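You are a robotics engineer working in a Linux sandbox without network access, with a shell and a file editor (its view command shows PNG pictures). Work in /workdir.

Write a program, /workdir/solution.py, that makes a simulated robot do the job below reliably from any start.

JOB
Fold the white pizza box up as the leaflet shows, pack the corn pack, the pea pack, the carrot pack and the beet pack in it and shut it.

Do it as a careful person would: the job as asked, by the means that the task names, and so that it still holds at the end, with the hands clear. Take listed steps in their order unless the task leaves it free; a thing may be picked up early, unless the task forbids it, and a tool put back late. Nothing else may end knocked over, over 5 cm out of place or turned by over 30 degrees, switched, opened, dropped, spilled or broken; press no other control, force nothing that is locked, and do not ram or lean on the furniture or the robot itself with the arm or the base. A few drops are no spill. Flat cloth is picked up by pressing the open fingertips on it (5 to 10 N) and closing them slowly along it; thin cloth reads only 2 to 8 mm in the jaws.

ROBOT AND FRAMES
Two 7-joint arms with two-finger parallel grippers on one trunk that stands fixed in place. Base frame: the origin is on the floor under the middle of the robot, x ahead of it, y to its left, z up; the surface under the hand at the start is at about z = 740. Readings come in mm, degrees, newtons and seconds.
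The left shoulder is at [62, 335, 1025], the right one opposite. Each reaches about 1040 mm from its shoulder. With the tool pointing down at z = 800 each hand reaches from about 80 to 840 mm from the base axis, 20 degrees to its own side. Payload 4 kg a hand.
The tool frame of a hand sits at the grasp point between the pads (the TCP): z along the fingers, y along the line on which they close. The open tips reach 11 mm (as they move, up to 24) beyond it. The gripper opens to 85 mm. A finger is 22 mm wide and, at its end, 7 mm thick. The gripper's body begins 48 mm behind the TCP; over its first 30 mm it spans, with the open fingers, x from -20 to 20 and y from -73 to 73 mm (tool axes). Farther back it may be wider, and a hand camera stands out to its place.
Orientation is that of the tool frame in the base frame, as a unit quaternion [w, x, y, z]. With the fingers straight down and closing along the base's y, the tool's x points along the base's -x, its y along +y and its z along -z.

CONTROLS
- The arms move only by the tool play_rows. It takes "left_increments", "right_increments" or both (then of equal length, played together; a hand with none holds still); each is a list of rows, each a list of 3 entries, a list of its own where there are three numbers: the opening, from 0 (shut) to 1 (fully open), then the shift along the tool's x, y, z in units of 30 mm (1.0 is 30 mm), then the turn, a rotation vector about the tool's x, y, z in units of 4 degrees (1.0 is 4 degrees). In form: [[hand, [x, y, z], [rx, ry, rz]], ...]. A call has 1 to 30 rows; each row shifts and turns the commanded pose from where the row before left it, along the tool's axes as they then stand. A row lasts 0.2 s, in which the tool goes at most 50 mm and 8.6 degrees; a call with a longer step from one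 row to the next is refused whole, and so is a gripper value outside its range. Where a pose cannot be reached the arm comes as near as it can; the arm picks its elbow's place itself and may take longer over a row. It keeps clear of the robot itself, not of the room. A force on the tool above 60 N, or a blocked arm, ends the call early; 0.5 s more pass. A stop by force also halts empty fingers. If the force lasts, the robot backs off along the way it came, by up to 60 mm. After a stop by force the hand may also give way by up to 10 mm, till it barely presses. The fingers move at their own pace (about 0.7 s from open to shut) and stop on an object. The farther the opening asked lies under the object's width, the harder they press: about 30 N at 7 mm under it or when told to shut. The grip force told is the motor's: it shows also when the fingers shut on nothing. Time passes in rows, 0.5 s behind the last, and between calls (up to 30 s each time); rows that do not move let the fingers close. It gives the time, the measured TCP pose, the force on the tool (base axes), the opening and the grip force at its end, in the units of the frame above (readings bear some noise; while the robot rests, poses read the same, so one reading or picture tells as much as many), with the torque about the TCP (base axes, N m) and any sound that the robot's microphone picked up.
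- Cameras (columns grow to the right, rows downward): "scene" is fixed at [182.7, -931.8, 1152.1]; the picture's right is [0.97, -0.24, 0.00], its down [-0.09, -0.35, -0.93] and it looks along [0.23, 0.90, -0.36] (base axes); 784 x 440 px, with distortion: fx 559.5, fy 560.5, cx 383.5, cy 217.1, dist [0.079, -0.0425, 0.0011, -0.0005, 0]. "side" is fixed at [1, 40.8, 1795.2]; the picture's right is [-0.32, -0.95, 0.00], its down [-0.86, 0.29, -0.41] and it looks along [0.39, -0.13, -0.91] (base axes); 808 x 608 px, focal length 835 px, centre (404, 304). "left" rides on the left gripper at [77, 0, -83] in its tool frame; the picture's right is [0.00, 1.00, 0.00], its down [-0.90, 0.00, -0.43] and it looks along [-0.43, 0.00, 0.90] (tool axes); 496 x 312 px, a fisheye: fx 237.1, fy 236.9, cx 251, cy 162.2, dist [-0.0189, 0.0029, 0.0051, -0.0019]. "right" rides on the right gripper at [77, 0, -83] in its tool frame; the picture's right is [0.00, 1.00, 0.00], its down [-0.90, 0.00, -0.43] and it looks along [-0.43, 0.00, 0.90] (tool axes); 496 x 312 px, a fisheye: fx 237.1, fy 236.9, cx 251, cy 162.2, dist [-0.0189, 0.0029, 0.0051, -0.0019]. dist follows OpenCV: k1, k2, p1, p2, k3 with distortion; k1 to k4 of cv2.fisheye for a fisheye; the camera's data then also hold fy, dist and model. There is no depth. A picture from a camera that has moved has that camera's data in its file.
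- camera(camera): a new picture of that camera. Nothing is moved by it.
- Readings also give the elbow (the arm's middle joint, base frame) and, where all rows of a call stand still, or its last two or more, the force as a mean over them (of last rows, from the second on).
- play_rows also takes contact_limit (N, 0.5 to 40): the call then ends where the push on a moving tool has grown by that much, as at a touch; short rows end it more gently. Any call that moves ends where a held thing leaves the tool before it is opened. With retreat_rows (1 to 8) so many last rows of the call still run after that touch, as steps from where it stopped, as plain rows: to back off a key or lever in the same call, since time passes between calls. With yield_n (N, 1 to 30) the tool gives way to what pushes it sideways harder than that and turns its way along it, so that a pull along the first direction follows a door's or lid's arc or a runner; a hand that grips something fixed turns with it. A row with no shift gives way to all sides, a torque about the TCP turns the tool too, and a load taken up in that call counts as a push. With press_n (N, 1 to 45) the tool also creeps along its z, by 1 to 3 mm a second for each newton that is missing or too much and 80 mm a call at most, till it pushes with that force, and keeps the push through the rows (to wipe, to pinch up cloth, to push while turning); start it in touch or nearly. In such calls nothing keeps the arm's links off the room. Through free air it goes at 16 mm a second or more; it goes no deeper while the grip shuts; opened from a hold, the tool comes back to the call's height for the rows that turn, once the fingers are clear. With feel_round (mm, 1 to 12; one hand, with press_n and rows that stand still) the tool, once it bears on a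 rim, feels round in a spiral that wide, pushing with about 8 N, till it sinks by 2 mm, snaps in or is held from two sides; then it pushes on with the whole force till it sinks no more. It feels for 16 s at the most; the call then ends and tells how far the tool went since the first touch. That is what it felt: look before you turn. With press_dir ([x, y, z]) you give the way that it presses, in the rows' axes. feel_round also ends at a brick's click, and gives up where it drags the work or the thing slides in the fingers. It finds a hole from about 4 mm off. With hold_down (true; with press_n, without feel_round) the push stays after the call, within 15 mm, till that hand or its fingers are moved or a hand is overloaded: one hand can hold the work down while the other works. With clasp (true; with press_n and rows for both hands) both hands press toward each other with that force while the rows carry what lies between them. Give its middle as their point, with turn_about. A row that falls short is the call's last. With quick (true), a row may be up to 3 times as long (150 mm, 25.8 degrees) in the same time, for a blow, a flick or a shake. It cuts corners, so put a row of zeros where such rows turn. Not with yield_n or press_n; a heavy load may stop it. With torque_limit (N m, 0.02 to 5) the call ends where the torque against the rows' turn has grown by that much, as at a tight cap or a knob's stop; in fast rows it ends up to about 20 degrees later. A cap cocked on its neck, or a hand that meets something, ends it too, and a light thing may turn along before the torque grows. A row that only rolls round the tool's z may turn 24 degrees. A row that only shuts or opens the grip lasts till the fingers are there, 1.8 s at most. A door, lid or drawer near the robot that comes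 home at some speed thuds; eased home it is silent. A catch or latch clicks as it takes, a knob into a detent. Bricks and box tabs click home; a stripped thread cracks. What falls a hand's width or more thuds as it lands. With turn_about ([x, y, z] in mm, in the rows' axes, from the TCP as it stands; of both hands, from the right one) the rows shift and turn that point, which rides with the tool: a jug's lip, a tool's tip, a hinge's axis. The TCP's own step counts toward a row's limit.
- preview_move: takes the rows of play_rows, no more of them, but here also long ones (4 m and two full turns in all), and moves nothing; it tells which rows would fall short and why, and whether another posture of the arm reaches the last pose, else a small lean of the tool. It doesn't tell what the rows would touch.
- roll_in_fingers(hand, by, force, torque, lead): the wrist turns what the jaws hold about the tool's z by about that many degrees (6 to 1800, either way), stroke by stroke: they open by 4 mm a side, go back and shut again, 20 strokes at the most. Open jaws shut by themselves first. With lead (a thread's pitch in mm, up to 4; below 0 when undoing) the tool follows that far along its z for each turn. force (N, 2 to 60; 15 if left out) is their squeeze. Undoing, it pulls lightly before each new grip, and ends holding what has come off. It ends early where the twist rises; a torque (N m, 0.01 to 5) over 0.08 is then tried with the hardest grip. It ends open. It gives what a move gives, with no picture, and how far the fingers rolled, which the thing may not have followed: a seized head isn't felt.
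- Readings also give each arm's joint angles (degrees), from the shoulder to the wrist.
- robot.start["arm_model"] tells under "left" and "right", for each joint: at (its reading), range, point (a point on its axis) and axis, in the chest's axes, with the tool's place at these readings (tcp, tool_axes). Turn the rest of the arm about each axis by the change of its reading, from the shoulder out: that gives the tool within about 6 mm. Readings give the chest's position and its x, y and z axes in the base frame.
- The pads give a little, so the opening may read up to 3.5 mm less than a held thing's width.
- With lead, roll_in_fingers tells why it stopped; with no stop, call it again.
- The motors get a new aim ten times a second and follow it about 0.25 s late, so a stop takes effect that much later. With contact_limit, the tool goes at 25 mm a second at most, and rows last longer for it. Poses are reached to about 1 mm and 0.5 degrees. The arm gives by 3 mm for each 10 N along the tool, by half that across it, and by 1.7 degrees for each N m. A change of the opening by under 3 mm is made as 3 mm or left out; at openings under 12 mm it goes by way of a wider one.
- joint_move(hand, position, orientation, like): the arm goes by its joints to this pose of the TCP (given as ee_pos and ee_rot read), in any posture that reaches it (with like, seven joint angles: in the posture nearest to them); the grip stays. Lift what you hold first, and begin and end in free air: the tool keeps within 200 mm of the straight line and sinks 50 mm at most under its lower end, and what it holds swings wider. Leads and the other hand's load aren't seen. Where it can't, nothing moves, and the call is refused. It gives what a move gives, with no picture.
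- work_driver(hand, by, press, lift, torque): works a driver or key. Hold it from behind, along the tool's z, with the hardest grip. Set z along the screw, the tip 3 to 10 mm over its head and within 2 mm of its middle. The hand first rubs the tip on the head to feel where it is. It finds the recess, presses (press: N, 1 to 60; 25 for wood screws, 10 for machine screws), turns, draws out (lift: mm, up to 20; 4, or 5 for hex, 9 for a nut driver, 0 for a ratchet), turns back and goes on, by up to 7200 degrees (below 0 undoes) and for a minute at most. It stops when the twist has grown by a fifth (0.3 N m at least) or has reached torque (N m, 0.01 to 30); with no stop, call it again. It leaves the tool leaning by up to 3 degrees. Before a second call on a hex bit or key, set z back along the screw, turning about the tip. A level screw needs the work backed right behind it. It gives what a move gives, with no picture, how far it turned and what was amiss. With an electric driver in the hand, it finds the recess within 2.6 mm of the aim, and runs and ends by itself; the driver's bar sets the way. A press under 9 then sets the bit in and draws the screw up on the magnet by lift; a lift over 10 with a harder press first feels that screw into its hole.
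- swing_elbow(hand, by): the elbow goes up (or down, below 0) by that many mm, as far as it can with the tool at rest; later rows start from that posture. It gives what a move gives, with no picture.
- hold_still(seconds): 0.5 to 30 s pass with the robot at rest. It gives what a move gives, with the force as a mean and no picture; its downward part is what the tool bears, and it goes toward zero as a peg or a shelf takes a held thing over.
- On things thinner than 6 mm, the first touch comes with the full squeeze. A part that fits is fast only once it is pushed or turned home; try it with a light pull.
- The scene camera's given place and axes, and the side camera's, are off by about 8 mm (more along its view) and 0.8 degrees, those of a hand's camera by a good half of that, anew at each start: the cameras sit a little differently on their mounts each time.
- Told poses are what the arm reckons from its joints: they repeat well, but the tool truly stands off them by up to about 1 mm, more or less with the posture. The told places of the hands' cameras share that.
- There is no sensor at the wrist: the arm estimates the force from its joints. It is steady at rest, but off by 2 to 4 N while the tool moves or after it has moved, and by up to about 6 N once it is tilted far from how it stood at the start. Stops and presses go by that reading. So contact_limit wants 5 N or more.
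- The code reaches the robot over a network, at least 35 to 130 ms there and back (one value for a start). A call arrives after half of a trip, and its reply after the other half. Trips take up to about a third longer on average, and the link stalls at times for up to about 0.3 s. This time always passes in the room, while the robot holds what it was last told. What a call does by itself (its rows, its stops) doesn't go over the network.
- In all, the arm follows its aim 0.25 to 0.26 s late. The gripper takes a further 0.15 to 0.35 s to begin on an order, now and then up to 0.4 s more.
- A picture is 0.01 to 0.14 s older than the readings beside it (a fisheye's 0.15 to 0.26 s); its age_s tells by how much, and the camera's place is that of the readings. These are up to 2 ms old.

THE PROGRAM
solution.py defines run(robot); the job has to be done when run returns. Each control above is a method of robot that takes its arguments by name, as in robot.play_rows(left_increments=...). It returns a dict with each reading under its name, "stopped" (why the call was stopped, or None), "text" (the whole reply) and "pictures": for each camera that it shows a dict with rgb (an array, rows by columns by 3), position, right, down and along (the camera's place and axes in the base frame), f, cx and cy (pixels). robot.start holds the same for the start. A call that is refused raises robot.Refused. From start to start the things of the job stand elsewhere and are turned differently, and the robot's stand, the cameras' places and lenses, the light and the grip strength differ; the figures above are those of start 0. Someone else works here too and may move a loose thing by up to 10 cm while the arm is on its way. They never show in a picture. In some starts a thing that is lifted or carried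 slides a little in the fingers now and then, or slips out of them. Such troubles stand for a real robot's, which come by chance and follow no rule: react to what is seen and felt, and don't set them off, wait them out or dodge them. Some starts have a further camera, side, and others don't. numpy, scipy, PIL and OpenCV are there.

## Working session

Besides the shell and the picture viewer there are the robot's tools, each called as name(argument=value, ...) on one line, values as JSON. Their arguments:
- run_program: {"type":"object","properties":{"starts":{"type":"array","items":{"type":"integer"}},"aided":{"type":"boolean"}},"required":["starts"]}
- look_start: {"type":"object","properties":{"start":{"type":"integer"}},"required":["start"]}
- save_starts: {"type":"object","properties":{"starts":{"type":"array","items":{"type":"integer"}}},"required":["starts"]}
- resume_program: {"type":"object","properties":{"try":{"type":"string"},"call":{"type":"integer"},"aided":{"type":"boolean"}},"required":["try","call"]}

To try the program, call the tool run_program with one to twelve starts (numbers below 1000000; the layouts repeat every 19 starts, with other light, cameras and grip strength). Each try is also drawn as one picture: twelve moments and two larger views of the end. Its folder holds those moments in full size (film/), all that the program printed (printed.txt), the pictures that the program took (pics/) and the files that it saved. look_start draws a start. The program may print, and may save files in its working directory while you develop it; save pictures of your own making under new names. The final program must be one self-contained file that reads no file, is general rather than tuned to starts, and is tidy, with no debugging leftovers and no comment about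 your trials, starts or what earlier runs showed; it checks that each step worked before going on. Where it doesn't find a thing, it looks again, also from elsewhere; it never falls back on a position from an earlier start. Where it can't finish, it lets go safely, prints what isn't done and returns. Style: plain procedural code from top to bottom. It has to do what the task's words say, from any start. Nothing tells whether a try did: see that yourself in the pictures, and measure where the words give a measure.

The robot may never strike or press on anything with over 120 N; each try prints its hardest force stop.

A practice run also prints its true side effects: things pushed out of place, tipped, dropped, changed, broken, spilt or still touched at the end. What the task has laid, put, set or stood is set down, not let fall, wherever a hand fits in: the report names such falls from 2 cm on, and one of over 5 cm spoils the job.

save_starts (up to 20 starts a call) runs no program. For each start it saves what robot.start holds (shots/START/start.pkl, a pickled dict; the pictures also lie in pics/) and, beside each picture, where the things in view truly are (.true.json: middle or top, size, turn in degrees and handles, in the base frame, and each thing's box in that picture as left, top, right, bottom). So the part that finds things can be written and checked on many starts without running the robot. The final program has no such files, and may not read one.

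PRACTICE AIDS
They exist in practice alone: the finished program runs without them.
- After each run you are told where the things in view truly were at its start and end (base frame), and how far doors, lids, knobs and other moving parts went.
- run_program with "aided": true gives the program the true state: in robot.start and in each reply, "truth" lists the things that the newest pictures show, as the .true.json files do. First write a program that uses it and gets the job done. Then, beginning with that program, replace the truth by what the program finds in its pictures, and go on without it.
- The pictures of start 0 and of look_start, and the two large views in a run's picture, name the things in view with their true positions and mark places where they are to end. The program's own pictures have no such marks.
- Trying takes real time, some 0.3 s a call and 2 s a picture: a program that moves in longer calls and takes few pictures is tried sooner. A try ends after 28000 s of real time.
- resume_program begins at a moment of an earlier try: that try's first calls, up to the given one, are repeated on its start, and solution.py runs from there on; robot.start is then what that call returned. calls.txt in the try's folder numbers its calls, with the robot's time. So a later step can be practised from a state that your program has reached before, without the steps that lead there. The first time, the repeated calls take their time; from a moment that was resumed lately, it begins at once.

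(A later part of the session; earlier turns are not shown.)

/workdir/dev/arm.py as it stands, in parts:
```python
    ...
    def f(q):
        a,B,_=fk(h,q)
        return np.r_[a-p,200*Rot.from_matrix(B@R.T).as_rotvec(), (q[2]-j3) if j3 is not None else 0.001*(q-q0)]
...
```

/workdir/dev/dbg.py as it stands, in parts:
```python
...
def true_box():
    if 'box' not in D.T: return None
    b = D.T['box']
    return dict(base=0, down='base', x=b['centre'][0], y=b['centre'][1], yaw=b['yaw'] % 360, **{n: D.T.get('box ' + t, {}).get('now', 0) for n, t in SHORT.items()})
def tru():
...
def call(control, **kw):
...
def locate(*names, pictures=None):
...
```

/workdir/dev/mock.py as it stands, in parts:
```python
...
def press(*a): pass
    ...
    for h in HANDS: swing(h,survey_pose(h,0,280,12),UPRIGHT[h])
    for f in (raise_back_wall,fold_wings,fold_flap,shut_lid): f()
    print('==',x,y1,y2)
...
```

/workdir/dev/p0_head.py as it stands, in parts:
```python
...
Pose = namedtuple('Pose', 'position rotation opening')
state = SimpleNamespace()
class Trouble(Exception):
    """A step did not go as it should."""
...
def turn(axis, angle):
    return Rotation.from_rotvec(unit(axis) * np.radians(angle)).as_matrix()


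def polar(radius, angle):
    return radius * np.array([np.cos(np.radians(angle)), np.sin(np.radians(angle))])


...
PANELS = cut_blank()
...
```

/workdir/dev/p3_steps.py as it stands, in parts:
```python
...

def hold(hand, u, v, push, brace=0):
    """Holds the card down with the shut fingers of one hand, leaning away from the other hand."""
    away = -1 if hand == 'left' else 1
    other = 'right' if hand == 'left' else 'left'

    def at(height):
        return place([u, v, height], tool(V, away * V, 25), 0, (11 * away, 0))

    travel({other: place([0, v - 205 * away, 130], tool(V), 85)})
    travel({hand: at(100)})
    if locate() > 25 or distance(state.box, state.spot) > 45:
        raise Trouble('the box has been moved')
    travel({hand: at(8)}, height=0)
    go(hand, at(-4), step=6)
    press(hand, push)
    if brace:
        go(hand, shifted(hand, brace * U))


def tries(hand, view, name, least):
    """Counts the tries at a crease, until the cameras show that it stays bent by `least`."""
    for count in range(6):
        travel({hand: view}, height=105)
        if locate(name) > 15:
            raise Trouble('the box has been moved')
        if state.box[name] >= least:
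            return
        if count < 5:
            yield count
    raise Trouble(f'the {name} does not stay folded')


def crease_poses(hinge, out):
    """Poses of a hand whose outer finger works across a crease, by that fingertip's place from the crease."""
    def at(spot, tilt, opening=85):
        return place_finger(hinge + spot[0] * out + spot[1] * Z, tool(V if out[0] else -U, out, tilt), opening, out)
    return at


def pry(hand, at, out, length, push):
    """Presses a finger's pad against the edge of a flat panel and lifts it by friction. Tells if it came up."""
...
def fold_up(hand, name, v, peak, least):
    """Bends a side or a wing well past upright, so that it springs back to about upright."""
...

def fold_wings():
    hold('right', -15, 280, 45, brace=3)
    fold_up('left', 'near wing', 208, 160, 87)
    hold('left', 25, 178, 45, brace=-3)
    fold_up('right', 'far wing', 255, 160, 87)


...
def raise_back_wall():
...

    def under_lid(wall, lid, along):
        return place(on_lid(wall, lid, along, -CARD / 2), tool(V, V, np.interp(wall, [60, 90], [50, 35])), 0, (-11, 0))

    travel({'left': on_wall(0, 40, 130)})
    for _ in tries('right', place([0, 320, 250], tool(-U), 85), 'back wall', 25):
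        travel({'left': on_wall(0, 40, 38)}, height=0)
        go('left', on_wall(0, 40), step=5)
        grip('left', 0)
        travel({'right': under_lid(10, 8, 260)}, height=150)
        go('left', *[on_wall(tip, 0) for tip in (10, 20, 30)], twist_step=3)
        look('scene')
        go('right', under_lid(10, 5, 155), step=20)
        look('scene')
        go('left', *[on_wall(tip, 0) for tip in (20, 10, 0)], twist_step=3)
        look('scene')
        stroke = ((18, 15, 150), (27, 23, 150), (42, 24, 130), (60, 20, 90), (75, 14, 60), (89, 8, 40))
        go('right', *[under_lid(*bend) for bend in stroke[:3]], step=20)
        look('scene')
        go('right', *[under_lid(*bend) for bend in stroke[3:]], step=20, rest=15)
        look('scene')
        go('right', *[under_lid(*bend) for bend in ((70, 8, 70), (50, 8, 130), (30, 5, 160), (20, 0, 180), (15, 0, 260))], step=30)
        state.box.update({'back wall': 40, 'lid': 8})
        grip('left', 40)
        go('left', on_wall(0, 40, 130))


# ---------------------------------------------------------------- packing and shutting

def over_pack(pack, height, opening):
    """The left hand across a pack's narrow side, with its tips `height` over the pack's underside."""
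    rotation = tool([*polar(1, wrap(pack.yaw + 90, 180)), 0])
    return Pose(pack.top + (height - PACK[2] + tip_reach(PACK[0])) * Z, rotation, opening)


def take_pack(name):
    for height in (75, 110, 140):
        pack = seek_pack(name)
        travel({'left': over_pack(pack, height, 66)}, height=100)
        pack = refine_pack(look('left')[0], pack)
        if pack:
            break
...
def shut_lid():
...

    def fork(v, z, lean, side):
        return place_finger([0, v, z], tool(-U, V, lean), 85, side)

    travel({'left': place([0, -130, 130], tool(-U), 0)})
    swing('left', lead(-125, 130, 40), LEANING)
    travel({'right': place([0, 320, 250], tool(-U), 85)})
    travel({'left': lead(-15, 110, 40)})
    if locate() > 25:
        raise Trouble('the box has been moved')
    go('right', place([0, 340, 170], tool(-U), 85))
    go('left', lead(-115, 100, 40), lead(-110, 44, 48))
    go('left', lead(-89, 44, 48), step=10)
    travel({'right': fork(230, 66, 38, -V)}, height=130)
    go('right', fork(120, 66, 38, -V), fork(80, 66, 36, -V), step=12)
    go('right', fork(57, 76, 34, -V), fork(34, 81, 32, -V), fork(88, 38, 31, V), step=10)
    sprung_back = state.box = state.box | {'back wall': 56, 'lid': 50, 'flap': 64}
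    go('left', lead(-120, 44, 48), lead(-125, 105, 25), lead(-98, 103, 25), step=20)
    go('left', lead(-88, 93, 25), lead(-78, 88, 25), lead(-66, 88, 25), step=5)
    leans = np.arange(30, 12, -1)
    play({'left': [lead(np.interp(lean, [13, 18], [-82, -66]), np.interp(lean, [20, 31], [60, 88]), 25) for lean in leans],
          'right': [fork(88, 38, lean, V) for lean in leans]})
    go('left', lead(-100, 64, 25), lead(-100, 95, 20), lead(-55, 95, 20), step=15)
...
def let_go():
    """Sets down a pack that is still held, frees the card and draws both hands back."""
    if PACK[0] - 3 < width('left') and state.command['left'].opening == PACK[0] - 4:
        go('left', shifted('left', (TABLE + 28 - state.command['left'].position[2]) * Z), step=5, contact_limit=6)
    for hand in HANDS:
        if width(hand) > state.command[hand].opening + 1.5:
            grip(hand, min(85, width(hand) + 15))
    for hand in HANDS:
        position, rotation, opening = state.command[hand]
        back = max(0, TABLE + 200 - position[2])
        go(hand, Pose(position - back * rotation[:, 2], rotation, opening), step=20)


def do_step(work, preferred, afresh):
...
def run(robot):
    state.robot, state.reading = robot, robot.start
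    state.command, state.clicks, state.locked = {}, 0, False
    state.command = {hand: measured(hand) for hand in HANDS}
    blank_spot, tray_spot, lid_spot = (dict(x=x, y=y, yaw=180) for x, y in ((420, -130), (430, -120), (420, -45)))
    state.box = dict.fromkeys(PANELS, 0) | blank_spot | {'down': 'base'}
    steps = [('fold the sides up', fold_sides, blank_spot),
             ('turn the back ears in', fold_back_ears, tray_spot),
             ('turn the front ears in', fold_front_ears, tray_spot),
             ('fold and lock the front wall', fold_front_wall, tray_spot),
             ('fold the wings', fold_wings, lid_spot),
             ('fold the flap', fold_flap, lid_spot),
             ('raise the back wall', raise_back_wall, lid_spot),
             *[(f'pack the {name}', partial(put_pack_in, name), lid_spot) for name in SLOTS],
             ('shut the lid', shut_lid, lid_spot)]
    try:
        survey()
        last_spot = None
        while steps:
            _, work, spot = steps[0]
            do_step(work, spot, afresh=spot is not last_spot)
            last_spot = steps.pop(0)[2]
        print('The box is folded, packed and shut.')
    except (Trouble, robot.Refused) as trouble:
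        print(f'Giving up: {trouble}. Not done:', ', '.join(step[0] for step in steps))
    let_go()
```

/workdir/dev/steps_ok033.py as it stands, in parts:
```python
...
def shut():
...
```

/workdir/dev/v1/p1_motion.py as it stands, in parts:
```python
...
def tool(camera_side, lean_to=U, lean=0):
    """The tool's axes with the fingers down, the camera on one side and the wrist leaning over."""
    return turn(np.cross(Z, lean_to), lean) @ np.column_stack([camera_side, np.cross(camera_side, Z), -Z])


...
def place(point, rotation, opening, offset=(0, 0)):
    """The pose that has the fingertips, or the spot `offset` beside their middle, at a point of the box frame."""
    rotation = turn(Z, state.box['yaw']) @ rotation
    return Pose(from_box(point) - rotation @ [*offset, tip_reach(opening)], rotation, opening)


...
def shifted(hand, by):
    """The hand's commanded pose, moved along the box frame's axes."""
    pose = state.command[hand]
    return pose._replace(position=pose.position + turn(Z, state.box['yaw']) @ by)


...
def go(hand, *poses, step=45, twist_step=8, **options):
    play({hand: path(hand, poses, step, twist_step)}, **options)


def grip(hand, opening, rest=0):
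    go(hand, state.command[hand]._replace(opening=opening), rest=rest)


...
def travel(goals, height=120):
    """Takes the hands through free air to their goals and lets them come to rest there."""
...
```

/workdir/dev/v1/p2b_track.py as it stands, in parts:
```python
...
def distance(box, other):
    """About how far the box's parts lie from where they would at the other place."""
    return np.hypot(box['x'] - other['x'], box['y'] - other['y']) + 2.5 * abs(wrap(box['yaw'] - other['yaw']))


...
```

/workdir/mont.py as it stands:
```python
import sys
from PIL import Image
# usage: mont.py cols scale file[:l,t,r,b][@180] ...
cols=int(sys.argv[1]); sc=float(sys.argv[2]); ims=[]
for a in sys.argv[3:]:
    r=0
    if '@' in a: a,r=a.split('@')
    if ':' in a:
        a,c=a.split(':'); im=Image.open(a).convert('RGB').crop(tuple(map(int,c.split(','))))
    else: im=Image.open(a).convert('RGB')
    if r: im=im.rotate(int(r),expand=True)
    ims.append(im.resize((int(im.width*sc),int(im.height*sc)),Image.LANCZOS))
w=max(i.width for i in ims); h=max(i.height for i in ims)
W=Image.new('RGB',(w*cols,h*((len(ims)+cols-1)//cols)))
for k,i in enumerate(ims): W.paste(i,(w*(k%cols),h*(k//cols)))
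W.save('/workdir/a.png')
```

View /workdir/a.png

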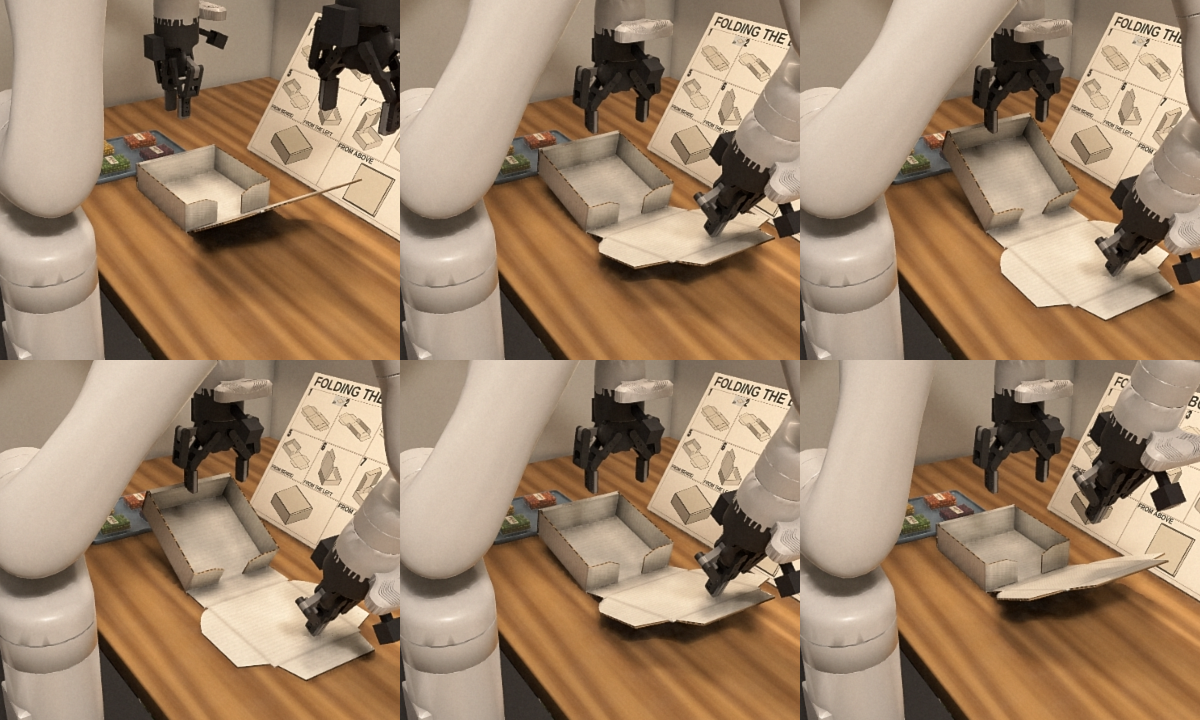

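```bash
cd /workdir && python3 - <<'EOF'
p='dev/p3_steps.py'; s=open(p).read()
def sub(a,b):
    global s
    assert s.count(a)==1,(a,s.count(a)); s=s.replace(a,b)
a=s.index('def hold('); b=s.index('def tries(')
s=s[:a]+'''def check_place(*creases):
    if locate(*creases) > 25 or distance(state.box, state.spot) > 45:
        raise Trouble('the box has been moved')


def hold(hand, u, v, push, brace=0):
    """Holds the card down with the shut fingers of one hand, leaning away from the other hand.

    A raised lid is taken down to the table, which rocks the box onto its back, and kept there hand over hand.
    """
    away = -1 if hand == 'left' else 1
    other = 'right' if hand == 'left' else 'left'

    def at(height, slope=0):
        return place([u, *polar(v - 86.6, slope) + (86.6, height)], tool(V, away * V, 25), 0, (11 * away, 0))

    slope = 0
    if state.box['down'] == 'base':
        slope = state.box['back wall']
        travel({other: place([0, v - 205 * away, 130], tool(V), 85)})
    travel({hand: at(100, slope)})
    check_place()
    travel({hand: at(8, slope)}, height=0)
    if slope:
        go(hand, at(8, slope / 2), at(8), step=12, rest=2)
        state.box['down'] = 'lid'
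    go(hand, at(-4), step=6)
    press(hand, push)
    if brace:
        go(hand, shifted(hand, brace * U))


'''+s[b:]
a=s.index('def fold_wings'); b=s.index('# ---------------------------------------------------------------- packing')
s=s[:a]+'''def under_lid(wall, lid, along):
    """The point `along` the lid's outer face, with back wall and lid bent by these angles."""
    return np.r_[0, (86.6, 0) + polar(50.4, wall) + polar(along, wall + lid)]


def raise_back_wall(seconds):
    """Pushes back wall and lid upright. If they lie too low for that, the box is first tipped forward."""
    def on_wall(opening, height=28, tip=0):
        return place(turn(U, tip) @ [0, 4.8, height] - 88.1 * V, tool(-U, -V, tip), opening)

    def under(wall, lid, along):
        return place(under_lid(wall, lid, along), tool(V, V, np.interp(wall, [60, 90], [50, 35])), 0, (-11, 0))

    travel({'left': on_wall(40, 130), 'right': place([0, 320, 250], tool(-U), 85)})
    check_place('back wall')
    travel({'left': on_wall(40, 38)}, height=0)
    go('left', on_wall(40), step=5)
    grip('left', 0)
    travel({'right': under(10, 8, 260)}, height=200)
    tip = 20 if state.box['back wall'] < 20 else 0
    go('left', on_wall(0, tip=tip), twist_step=3)
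    go('right', under(10, 5, 155), step=20)
    go('left', on_wall(0), twist_step=3)
    stroke = ((18, 12, 145), (30, 15, 145), (48, 15, 130), (64, 14, 90), (78, 10, 60), (89, 8, 40))
    go('right', *[under(*bend) for bend in stroke], step=20)
    call('hold_still', seconds=seconds)
    go('right', under(70, 8, 70), under(50, 8, 130), under(30, 5, 145), under(15, 0, 155), under(15, 0, 260), step=30)
    grip('left', 40)
    travel({'left': on_wall(40, 130), 'right': place([0, 320, 250], tool(-U), 85)}, height=200)
    check_place('back wall')
    if state.box['back wall'] < 15:
        raise Trouble('the back wall has not come up')


def fold_flap():
    """Leaves the flap short of square: its spring against the front wall is what keeps the lid shut."""
    piece = PANELS['flap']
    at = crease_poses(piece.hinge * V - 35 * U, V)
    for count in tries('right', place([-35, 330, 115], tool(-U), 85), 'flap', 45):
        if state.box['flap'] > 25:
            travel({'right': at((piece.length + 7, 10), 15)}, height=105)
        elif not pry('right', at, V, piece.length, 12 + count):
            continue
        go('right', at(polar(29, 62), 20), *[at(polar(33, a), 15) for a in (75, 85, 100)], step=8)
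        call('hold_still', seconds=5)
        go('right', *[at(polar(33, a), 30) for a in (80, 60, 40)], at((45, 70), 20), step=12)


def fold_wings_and_flap():
    hold('right', -15, 280, 45, brace=3)
    fold_up('left', 'near wing', 208, 160, 87)
    hold('left', 25, 178, 45, brace=-3)
    fold_up('right', 'far wing', 255, 160, 87)
    fold_flap()
    travel({'right': place([0, 320, 250], tool(-U), 85)})
    go('left', shifted('left', [0, -20, 90]), step=6)
    state.box['down'] = 'base'


'''+s[b:]
sub('''    travel({'right': fork(230, 66, 38, -V)}, height=130)
''','''    travel({'right': fork(320, 66, 38, -V)}, height=130)
    go('right', *[fork(*under_lid(wall, 0, 145)[1:], 38, -V) for wall in (20, 32, 44, 56)], step=20)
''')
sub('''    go('right', place([0, 340, 170], tool(-U), 85))
''','''    go('right', place([0, 390, 200], tool(-U), 85))
''')
sub('''    if locate() > 25:
        raise Trouble('the box has been moved')
''','''    check_place()
''')
sub('''        go(hand, Pose(position - back * rotation[:, 2], rotation, opening), step=20)
''','''        go(hand, Pose(position - back * rotation[:, 2], rotation, opening), step=20)
    state.box['down'] = 'base'
''')
sub('''             ('fold the wings', fold_wings, lid_spot),
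             ('fold the flap', fold_flap, lid_spot),
             ('raise the back wall', raise_back_wall, lid_spot),
''','''             ('fold the back wall up', partial(raise_back_wall, 0.5), lid_spot),
             ('fold the wings and the flap', fold_wings_and_flap, lid_spot),
             ('stand the lid up', partial(raise_back_wall, 20), lid_spot),
''')
open(p,'w').write(s)
p='dev/mock.py'; s=open(p).read()
sub("(raise_back_wall,fold_wings,fold_flap,shut_lid): f()","(partial(raise_back_wall,1),fold_wings_and_flap,shut_lid): state.box['back wall']=18; f()")
open(p,'w').write(s)
p='dev/dbg.py'; s=open(p).read()
sub("x=b['centre'][0], y=b['centre'][1],","x=b['centre'][0], y=b['centre'][1] + 86.6 * (1 - np.cos(np.radians(b.get('tilt', 0)))),")
open(p,'w').write(s)
EOF
python3 dev/mock.py "[(420,-130,-45),(370,-130,-100),(460,-100,0)]"
./rs 043_start114 323 "raise_back_wall(0.5)
fold_wings_and_flap()
raise_back_wall(20)
shut_lid()"
```

```text
[[-175. -126. -175.    2. -175. -117. -175.]
 [ 175.  126.  175.  145.  175.  117.  175.]]
== 420 -130 -45
== 370 -130 -100
right fold_back_ears turn_ear_in margin -0 j4 err 0 line 13 [  18.   29.  -11.  145.   49.   14. -166.]
== 460 -100 0
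1179 solution.py
```

resume_program(try="043_start114", call=323, aided=true)

```text
start 114: the program ran to its end; ended at 741 s after 152 calls; force stops 0; side effects: none; picture: runs/046_start114/film.png
truly, at the start (base frame, mm): white pizza box middle [387.0, -125.0, 741.0], turned -173.0 degrees; corn pack middle [336.0, 221.0, 753.0], turned -88.0 degrees; white pizza box inside top [387.0, -127.0, 743.0], turned -173.0 degrees; pea pack middle [334.0, 143.0, 753.0], turned -93.0 degrees; carrot pack middle [432.0, 219.0, 753.0], turned -95.0 degrees; beet pack middle [430.0, 141.0, 753.0], turned -89.0 degrees; white pizza box left side middle [493.0, -112.0, 741.0], turned to -0.0 degrees (shut 90.0, open 0.0); white pizza box back wall middle [401.0, -236.0, 741.0], turned to -0.0 degrees (shut 90.0, open 0.0); white pizza box left back ear middle [507.0, -222.0, 741.0], turned to 0.0 degrees (shut 90.0, open 0.0); white pizza box front wall middle [373.0, -14.0, 741.0], turned to -0.0 degrees (shut 90.0, open 0.0); white pizza box left front ear middle [478.0, 0.0, 741.0], turned to -0.0 degrees (shut 90.0, open 0.0); box folding leaflet middle [701.0, -128.0, 873.0], turned -91.0 degrees; pack tray middle [383.0, 181.0, 745.0], turned -91.0 degrees; white pizza box right side middle [281.0, -139.0, 741.0], turned to -0.0 degrees (shut 90.0, open 0.0); white pizza box wall top middle [369.0, 14.0, 741.0], turned to -0.0 degrees (shut 90.0, open 0.0); white pizza box right back ear middle [295.0, -249.0, 741.0], turned to 0.0 degrees (shut 90.0, open 0.0)
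truly, at the end (base frame, mm): white pizza box middle [421.0, -34.0, 742.0], turned 179.0 degrees; corn pack middle [336.0, 221.0, 753.0], turned -88.0 degrees; white pizza box inside top [421.0, -36.0, 743.0], turned 179.0 degrees; pea pack middle [334.0, 143.0, 753.0], turned -93.0 degrees; carrot pack middle [432.0, 219.0, 753.0], turned -95.0 degrees; beet pack middle [430.0, 141.0, 753.0], turned -89.0 degrees; white pizza box wall top middle [423.0, 49.0, 792.0], turned to 88.8 degrees (shut 90.0, open 0.0); white pizza box lid middle [421.0, -41.0, 789.0], turned to 94.0 degrees (shut 90.0, open 0.0); white pizza box inner wall middle [423.0, 46.0, 767.0], turned to 90.3 degrees (shut 90.0, open 0.0); white pizza box front wall middle [423.0, 53.0, 767.0], turned to 89.4 degrees (shut 90.0, open 0.0); white pizza box lid flap middle [423.0, 41.0, 766.0], turned to 85.7 degrees (shut 90.0, open 0.0); white pizza box right lid wing middle [346.0, -37.0, 770.0], turned to 94.5 degrees (shut 90.0, open 0.0); white pizza box right side middle [340.0, -32.0, 767.0], turned to 89.8 degrees (shut 90.0, open 0.0); white pizza box left lid wing middle [496.0, -40.0, 770.0], turned to 96.0 degrees (shut 90.0, open 0.0); white pizza box left side middle [503.0, -36.0, 767.0], turned to 89.7 degrees (shut 90.0, open 0.0); white pizza box back wall middle [419.0, -122.0, 767.0], turned to 87.6 degrees (shut 90.0, open 0.0)
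truly, parts that move: white pizza box left side turns from 90 (shut) to 0 (open) degrees: -0 at the start, -0 to 89.8 on the way, 89.7 at the end; white pizza box back wall turns from 90 (shut) to 0 (open) degrees: -0 at the start, -0 to 90.6 on the way, 87.6 at the end; white pizza box left back ear turns from 90 (shut) to 0 (open) degrees: 0 at the start, 0 to 92.7 on the way, 89.4 at the end; white pizza box front wall turns from 90 (shut) to 0 (open) degrees: -0 at the start, -0 to 90.5 on the way, 89.4 at the end; white pizza box left front ear turns from 90 (shut) to 0 (open) degrees: -0 at the start, -0 to 90.1 on the way, 89.6 at the end; white pizza box right side turns from 90 (shut) to 0 (open) degrees: -0 at the start, -0 to 89.8 on the way, 89.8 at the end; white pizza box wall top turns from 90 (shut) to 0 (open) degrees: -0 at the start, -0 to 93 on the way, 88.8 at the end; white pizza box right back ear turns from 90 (shut) to 0 (open) degrees: 0 at the start, 0 to 92.7 on the way, 89.4 at the end
```

```bash
cd /workdir && ./lg 114 | grep -vE 'pry:[236] |tries:3' | cut -c1-120
```

```text
324 455s raise_back_wall:8 L tip -1,-84,130 F -0,1,-1 w40.5 R tip -0,320,250 F 1,-1,-1 w85.3 FS=90 NS=90 FFE=90 FBE=88 N
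  LOOK 0 420.1,-42.2/179.9 moved 2.2 BW:-0  err 0.1,-0.2/-0.1  (0.6s) 
328 458s raise_back_wall:10 L tip 1,-84,38 F 1,-0,-1 w40.5  
329 459s raise_back_wall:11 L tip -1,-83,28 F 2,-1,-0 w40.5  
330 460s raise_back_wall:12 L tip -1,-83,27 F 2,-1,0 w9.5 IW=88 
331 465s raise_back_wall:13 R tip 1,391,81 F 1,-1,-1 w0.0 box=419,-42/180/t0 
332 467s raise_back_wall:15 L tip -1,-93,28 F -1,1,-1 w9.5 box=419,-31/180/t19 
333 469s raise_back_wall:16 R tip 0,292,41 F 0,0,-0 w0.0 LID=-1 
334 471s raise_back_wall:17 L tip -1,-84,28 F 1,-1,-0 w9.5 LID=10 FLAP=1 box=419,-40/180/t1 
335 476s raise_back_wall:19 R tip 1,91,84 F -0,1,-1 w0.0 FBE=90 NBE=90 WT=92 BW=90 LID=7 box=419,-41/180/t0 
336 477s raise_back_wall:20  
337 480s raise_back_wall:21 R tip 1,393,72 F 1,-0,-2 w0.0 FBE=88 NBE=89 box=419,-42/180/t0 
338 482s raise_back_wall:22 L tip -1,-83,30 F 2,0,-1 w40.5 FRW=89 WT=91 box=420,-42/180/t0 
339 487s raise_back_wall:23 L tip -1,-83,130 F 1,-1,-1 w40.5 R tip 0,320,251 F 0,0,-2 w85.3  
  LOOK 1 419.5,-41.3/179.6 moved 1.5 BW:34  err -0.5,0.7/-0.4  (0.6s) 
343 492s hold:14 L tip -0,75,130 F 3,0,-1 w85.3 BW=34 LID=0 
344 496s hold:15 R tip -15,237,213 F 1,-0,-1 w0.0  
  LOOK 2 419.8,-40.9/179.6 moved 0.6  err -0.2,1.1/-0.4  (0.1s) 
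348 498s hold:17 R tip -15,237,121 F 0,-1,-0 w0.0  
349 501s hold:19 R tip -15,270,13 F -0,-1,-1 w0.0 NBE=88 LID=-1 box=420,-42/180/t26 
350 502s hold:21 R tip -15,270,7 F 3,-0,14 w0.0 LID=0 box=420,-42/180/t28 
351 504s hold:22 R tip -15,270,7 F 9,1,50 w0.0  
352 504s hold:22 R tip -15,270,7 F 9,2,46 w0.0  
353 505s hold:24 R tip -15,270,7 F 5,0,45 w0.0  
  LOOK 3 419.8,-42.1/179.6 moved 1.2 NW:-0  err -0.2,0.8/-0.4  (0.7s) 
361 516s pry:10 L tip 75,209,1 F 13,-4,4 w85.7  
362 518s pry:12 L tip 74,209,8 F 14,-1,-3 w85.7 NW=8 
363 520s pry:12 L tip 72,209,21 F 15,-3,-2 w85.7 NW=21 
364 521s pry:12 L tip 68,209,35 F 18,-3,5 w85.7 NW=36 
365 523s fold_up:10 L tip 59,210,47 F 19,-6,13 w85.7 NW=53 box=420,-42/180/t29 
  LOOK 4 420.9,-42.1/179.4 moved 1.5  err 0.9,0.1/-0.6 NW+17 (0.2s) 
369 524s fold_up:13 L tip 53,210,48 F 12,-3,7 w85.7 NW=63 box=420,-42/180/t28 
370 526s fold_up:14 L tip 45,209,33 F 3,-0,3 w24.8 NW=125 
371 528s fold_up:15 L tip 36,210,19 F 4,1,5 w24.5 NW=158 
372 538s fold_up:16 NW=159 
373 540s fold_up:17 L tip 84,208,77 F 1,-0,-1 w24.5 NW=95 
  LOOK 5 420.5,-42.0/179.5 moved 0.6 NW:96  err 0.5,0.9/-0.5  (0.6s) 
378 546s hold:15 L tip 24,188,105 F -0,1,-0 w0.0  
  LOOK 6 420.8,-42.0/179.6 moved 0.4  err 0.8,0.9/-0.4  (0.1s) 
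382 549s hold:17 L tip 25,188,13 F -1,1,-1 w0.0  
383 550s hold:21 L tip 24,188,7 F 3,-3,11 w0.0  
384 551s hold:22 L tip 24,189,7 F 10,-16,41 w0.0 box=420,-42/180/t29 
385 552s hold:24 L tip 24,189,6 F 12,-16,42 w0.0  
  LOOK 7 420.5,-42.3/179.6 moved 0.6 FW:2  err 0.5,-0.2/-0.4  (0.6s) 
393 564s pry:12 R tip -73,256,13 F -13,-0,-4 w85.7 FW=16 box=421,-43/179/t29 
394 566s pry:12 R tip -68,256,28 F -11,-0,1 w85.7 FW=32 
395 568s pry:12 R tip -63,255,40 F -10,2,2 w85.7 FW=46 
396 569s fold_up:10 R tip -57,255,48 F -15,-0,13 w85.7 FW=57 
  LOOK 8 421.1,-43.1/179.3 moved 1.9  err 0.1,0.1/0.3 FW+13 (0.1s) 
400 570s fold_up:13 R tip -53,255,48 F -8,0,6 w85.7 FW=64 
401 572s fold_up:14 R tip -44,255,33 F -1,-1,2 w24.1 FW=128 
402 574s fold_up:15 R tip -37,255,17 F -0,-0,5 w24.1 FW=160 
403 584s fold_up:16 FW=162 
404 587s fold_up:17 R tip -83,255,78 F 1,-0,-2 w24.1 FW=97 
  LOOK 9 421.3,-43.3/179.3 moved 0.4 FW:96  err 0.3,-0.1/0.3  (0.6s) 
  LOOK 10 421.1,-43.8/179.3 moved 0.7 FLAP:1  err 0.1,-0.7/0.3  (0.6s) 
416 602s pry:12 R tip -35,296,12 F 1,15,-2 w85.7 FLAP=15 
417 604s pry:12 R tip -36,292,26 F 1,15,2 w85.7 FLAP=30 
418 606s pry:12 R tip -36,285,40 F 3,11,6 w85.7 FLAP=48 
419 607s fold_flap:9 R tip -35,255,43 F 2,4,-2 w85.3 FLAP=96 
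420 613s fold_flap:10 FLAP=98 
421 615s fold_flap:11 R tip -35,304,85 F -0,-2,-3 w84.7 FLAP=55 
  LOOK 11 421.9,-43.4/179.2 moved 1.3 FLAP:54  err 0.9,-0.3/0.2  (0.7s) 
426 621s fold_wings_and_flap:6 R tip -0,320,249 F 1,-1,-3 w84.7 box=422,-43/179/t29 
427 624s fold_wings_and_flap:7 L tip 21,167,70 F -0,1,-3 w0.0 LID=-1 box=422,-42/179/t0 
428 629s raise_back_wall:8 L tip -1,-84,128 F 0,1,-1 w40.1 R tip -0,320,250 F 0,-0,-2 w84.7  
  LOOK 12 422.0,-41.4/179.2 moved 2.2 BW:27  err 0.0,0.6/0.2  (0.7s) 
432 632s raise_back_wall:10 L tip 0,-84,38 F 1,0,1 w40.1  
433 634s raise_back_wall:11 L tip -1,-84,28 F 1,0,1 w40.1  
434 635s raise_back_wall:12 L tip -1,-84,27 F 1,0,2 w9.5 FRW=90 IW=90 box=422,-41/179/t0 
435 640s raise_back_wall:13 R tip 0,390,81 F 0,-1,-1 w0.0  
436 641s raise_back_wall:15 L tip -1,-83,28 F 1,0,-1 w9.5 box=421,-41/179/t0 
437 642s raise_back_wall:16 R tip 1,293,39 F 0,0,0 w0.0 FW=96 box=421,-40/179/t1 
438 643s raise_back_wall:17 L tip -1,-83,29 F 1,1,-1 w9.5  
439 647s raise_back_wall:19 R tip 0,92,82 F 0,2,-0 w0.0 FBE=90 NBE=90 BW=90 LID=6 box=421,-39/179/t1 
440 668s raise_back_wall:20 box=421,-41/179/t0 
441 672s raise_back_wall:21 R tip 0,393,71 F -0,-1,-1 w0.0 FBE=88 NBE=89 box=421,-40/179/t1 
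442 674s raise_back_wall:22 L tip -0,-83,30 F 1,0,-0 w40.5 FRW=89 WT=89 box=421,-41/179/t0 
443 679s raise_back_wall:23 L tip -0,-82,131 F 0,-1,-1 w40.5 R tip -0,319,249 F -1,-1,-1 w85.3  
  LOOK 13 421.5,-40.6/178.8 moved 2.0 BW:40  err 0.5,0.4/-0.2  (0.7s) 
447 682s shut_lid:8 L tip 0,-130,130 F 1,-0,-0 w0.0 LID=0 
448 687s shut_lid:9 L tip -0,-131,126 F -0,2,-2 w0.0 q 14,30,14,120,-64,53,50  
449 689s shut_lid:10 R tip 0,321,251 F 0,-1,-1 w85.3  
450 691s shut_lid:11 L tip 1,-20,105 F 1,1,-2 w0.0 BW=40 
  LOOK 14 421.9,-40.6/178.8 moved 0.4  err 0.9,0.4/-0.2  (0.2s) 
454 693s shut_lid:13 R tip -0,390,200 F -0,-0,-1 w85.3  
455 695s shut_lid:14 L tip -0,-115,39 F -1,0,-0 w0.0  
456 696s shut_lid:15 L tip 0,-94,39 F -2,-1,-1 w0.0  
457 699s shut_lid:16 R tip -1,353,40 F -0,-0,-0 w85.3  
458 702s shut_lid:17 R tip 1,230,135 F 0,0,-1 w85.3 LID=1 box=421,-39/179/t1 
459 706s shut_lid:18 R tip 1,116,42 F 1,4,-0 w85.7 FBE=90 NBE=90 FRW=90 BW=90 LID=10 box=422,-36/179/t0 
460 708s shut_lid:19 R tip 2,53,61 F 1,1,-1 w86.0 FBE=93 NBE=93 FRW=89 BW=91 LID=64 box=422,-38/179/t0 
461 710s shut_lid:21 L tip -1,-105,100 F 1,-1,-1 w0.0 FBE=90 NBE=90 BW=90 FLAP=56 box=421,-35/179/t0 
462 713s shut_lid:22 L tip -1,-74,85 F -1,-5,-1 w0.0 FBE=89 NBE=89 BW=85 LID=71 FLAP=97 box=421,-40/179/t0 
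463 717s shut_lid:24 L tip -1,-89,58 F -0,2,-2 w0.0 R tip 2,47,49 F 0,-0,-0 w85.7 BW=87 LID=88 FLAP=90 box=421,-34/179/t
464 720s shut_lid:26 L tip -0,-62,93 F -0,-2,-1 w0.0  
465 725s shut_lid:27 L tip -1,-62,50 F -0,1,0 w0.0 BW=88 LID=94 NW=94 FLAP=86 
466 728s shut_lid:28 R tip 2,119,138 F 0,-1,-1 w85.3  
467 730s shut_lid:29 L tip -1,-136,128 F -1,1,-1 w0.0  
468 732s overview:5 L tip -1,-136,240 F -1,1,-2 w0.0 corn=336,221,753/-88/0 pea =334,143,753/-93/0 carr=432,219,753/-95/
469 733s overview:5 R tip 1,120,250 F 0,-0,-1 w85.3  
470 735s overview:8 R tip 9,236,270 F -0,-3,-2 w85.3 q 6,-0,-4,113,2,55,-12  
471 739s overview:8 L tip 13,-85,256 F 2,0,-1 w0.0 q 46,14,1,96,9,61,-49  
472 741s overview:9 L tip 16,-84,269 F 3,0,-1 w85.3 R tip 9,235,269 F -0,-3,-2 w85.3  
  LOOK 15 421.3,-33.2/178.6 moved 8.1 LID:99  err 0.3,0.8/-0.4 LID+5 FLAP+114 (2.1s) 
```

```bash
cd /workdir; ./rs 046_start114 446 "locate('back wall')
hold('right', -15, 280, 45, brace=3)
look('scene')
hold('left', 25, 178, 45, brace=-3)
look('scene')
travel({'right': place([0, 320, 250], tool(-U), 85)})
go('left', shifted('left', [0, -20, 90]), step=6)
look('scene')
call('hold_still', seconds=3)
look('scene')
"
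```

```text
1186 solution.py
```

resume_program(try="046_start114", call=446, aided=true)

```text
start 114: the program ran to its end; ended at 722 s after 28 calls; force stops 0; side effects: none; picture: runs/047_start114/film.png
truly, at the start (base frame, mm): white pizza box middle [387.0, -125.0, 741.0], turned -173.0 degrees; corn pack middle [336.0, 221.0, 753.0], turned -88.0 degrees; white pizza box inside top [387.0, -127.0, 743.0], turned -173.0 degrees; pea pack middle [334.0, 143.0, 753.0], turned -93.0 degrees; carrot pack middle [432.0, 219.0, 753.0], turned -95.0 degrees; beet pack middle [430.0, 141.0, 753.0], turned -89.0 degrees; white pizza box left side middle [493.0, -112.0, 741.0], turned to -0.0 degrees (shut 90.0, open 0.0); white pizza box back wall middle [401.0, -236.0, 741.0], turned to -0.0 degrees (shut 90.0, open 0.0); white pizza box left back ear middle [507.0, -222.0, 741.0], turned to 0.0 degrees (shut 90.0, open 0.0); white pizza box front wall middle [373.0, -14.0, 741.0], turned to -0.0 degrees (shut 90.0, open 0.0); white pizza box left front ear middle [478.0, 0.0, 741.0], turned to -0.0 degrees (shut 90.0, open 0.0); box folding leaflet middle [701.0, -128.0, 873.0], turned -91.0 degrees; pack tray middle [383.0, 181.0, 745.0], turned -91.0 degrees; white pizza box right side middle [281.0, -139.0, 741.0], turned to -0.0 degrees (shut 90.0, open 0.0); white pizza box wall top middle [369.0, 14.0, 741.0], turned to -0.0 degrees (shut 90.0, open 0.0); white pizza box right back ear middle [295.0, -249.0, 741.0], turned to 0.0 degrees (shut 90.0, open 0.0)
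truly, at the end (base frame, mm): white pizza box middle [422.0, -54.0, 788.0], turned 179.0 degrees; corn pack middle [336.0, 221.0, 753.0], turned -88.0 degrees; white pizza box inside top [421.0, -56.0, 789.0], turned 179.0 degrees; pea pack middle [334.0, 143.0, 753.0], turned -93.0 degrees; carrot pack middle [432.0, 219.0, 753.0], turned -95.0 degrees; beet pack middle [430.0, 141.0, 753.0], turned -89.0 degrees; white pizza box right back ear middle [367.0, -138.0, 764.0], turned to 88.0 degrees (shut 90.0, open 0.0); white pizza box back wall middle [420.0, -152.0, 742.0], turned to 33.0 degrees (shut 90.0, open 0.0); white pizza box right lid wing middle [343.0, -261.0, 761.0], turned to 95.2 degrees (shut 90.0, open 0.0); white pizza box lid middle [418.0, -259.0, 742.0], turned to -0.5 degrees (shut 90.0, open 0.0); white pizza box left back ear middle [474.0, -139.0, 764.0], turned to 87.5 degrees (shut 90.0, open 0.0); white pizza box left lid wing middle [493.0, -263.0, 761.0], turned to 97.0 degrees (shut 90.0, open 0.0); white pizza box right side middle [340.0, -66.0, 809.0], turned to 89.8 degrees (shut 90.0, open 0.0); white pizza box left side middle [503.0, -69.0, 809.0], turned to 89.8 degrees (shut 90.0, open 0.0); white pizza box lid flap middle [417.0, -352.0, 758.0], turned to 54.9 degrees (shut 90.0, open 0.0); white pizza box wall top middle [422.0, -11.0, 875.0], turned to 89.1 degrees (shut 90.0, open 0.0)
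truly, parts that move: white pizza box left side turns from 90 (shut) to 0 (open) degrees: -0 at the start, -0 to 89.8 on the way, 89.8 at the end; white pizza box back wall turns from 90 (shut) to 0 (open) degrees: -0 at the start, -0 to 90.5 on the way, 33 at the end; white pizza box left back ear turns from 90 (shut) to 0 (open) degrees: 0 at the start, 0 to 90 on the way, 87.5 at the end; white pizza box front wall turns from 90 (shut) to 0 (open) degrees: -0 at the start, -0 to 90.4 on the way, 89.4 at the end; white pizza box left front ear turns from 90 (shut) to 0 (open) degrees: -0 at the start, -0 to 89.9 on the way, 89.6 at the end; white pizza box right side turns from 90 (shut) to 0 (open) degrees: -0 at the start, -0 to 89.8 on the way, 89.8 at the end; white pizza box wall top turns from 90 (shut) to 0 (open) degrees: -0 at the start, -0 to 93 on the way, 89.1 at the end; white pizza box right back ear turns from 90 (shut) to 0 (open) degrees: 0 at the start, 0 to 90 on the way, 88 at the end
```

```bash
cd /workdir && ./lg 114 | cut -c1-120; python3 mont.py 3 1.0 $(ls runs/047_start114/pics/*scene.png | tail -4 | sed '3d;s/$/:190,40,590,400/')
```

```text
  LOOK 0 421.2,-40.7/178.9 moved 1.8 BW:40  err 0.2,0.3/-0.1  (0.6s) FS=90 NS=90 FFE=90 FBE=88 NBE=89 FRW=89 WT=89 IW=90
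450 683s hold:14 L tip -1,75,130 F 1,-1,-2 w84.7 BW=40 FW=97 NW=95 
451 688s hold:15 R tip -14,225,230 F 2,-0,-3 w0.0  
  LOOK 1 421.6,-40.4/178.8 moved 0.7  err 0.6,0.6/-0.2  (0.1s) 
455 691s hold:17 R tip -15,224,137 F 0,-2,-1 w0.0 BW=37 LID=-1 box=421,-40/179/t0 
456 694s hold:19 R tip -15,270,13 F 0,-1,-1 w0.0 FLAP=55 box=421,-41/179/t33 
457 695s hold:21 R tip -14,270,7 F 3,-1,14 w0.0 LID=0 
458 696s hold:22 R tip -14,270,7 F 9,-0,48 w0.0 NBE=88 
459 697s hold:24 R tip -14,270,7 F 4,-2,47 w0.0  
461 700s hold:15 L tip 25,188,105 F 1,-0,-1 w0.0 BW=33 
  LOOK 2 422.5,-39.5/178.6 moved 1.8  err 1.5,1.6/-0.4 FLAP+38 (1.4s) 
465 704s hold:17 L tip 25,188,13 F -1,-2,-1 w0.0  
466 705s hold:21 L tip 26,188,7 F 2,-5,10 w0.0  
467 707s hold:22 L tip 26,188,7 F 9,-17,42 w0.0  
468 708s hold:24 L tip 26,188,7 F 12,-17,42 w0.0  
470 713s run:12 R tip 1,320,251 F -0,-2,-1 w85.3  
471 718s run:13 L tip 23,167,69 F -0,1,-3 w0.0 box=422,-40/179/t33 
473 721s run:15  
```

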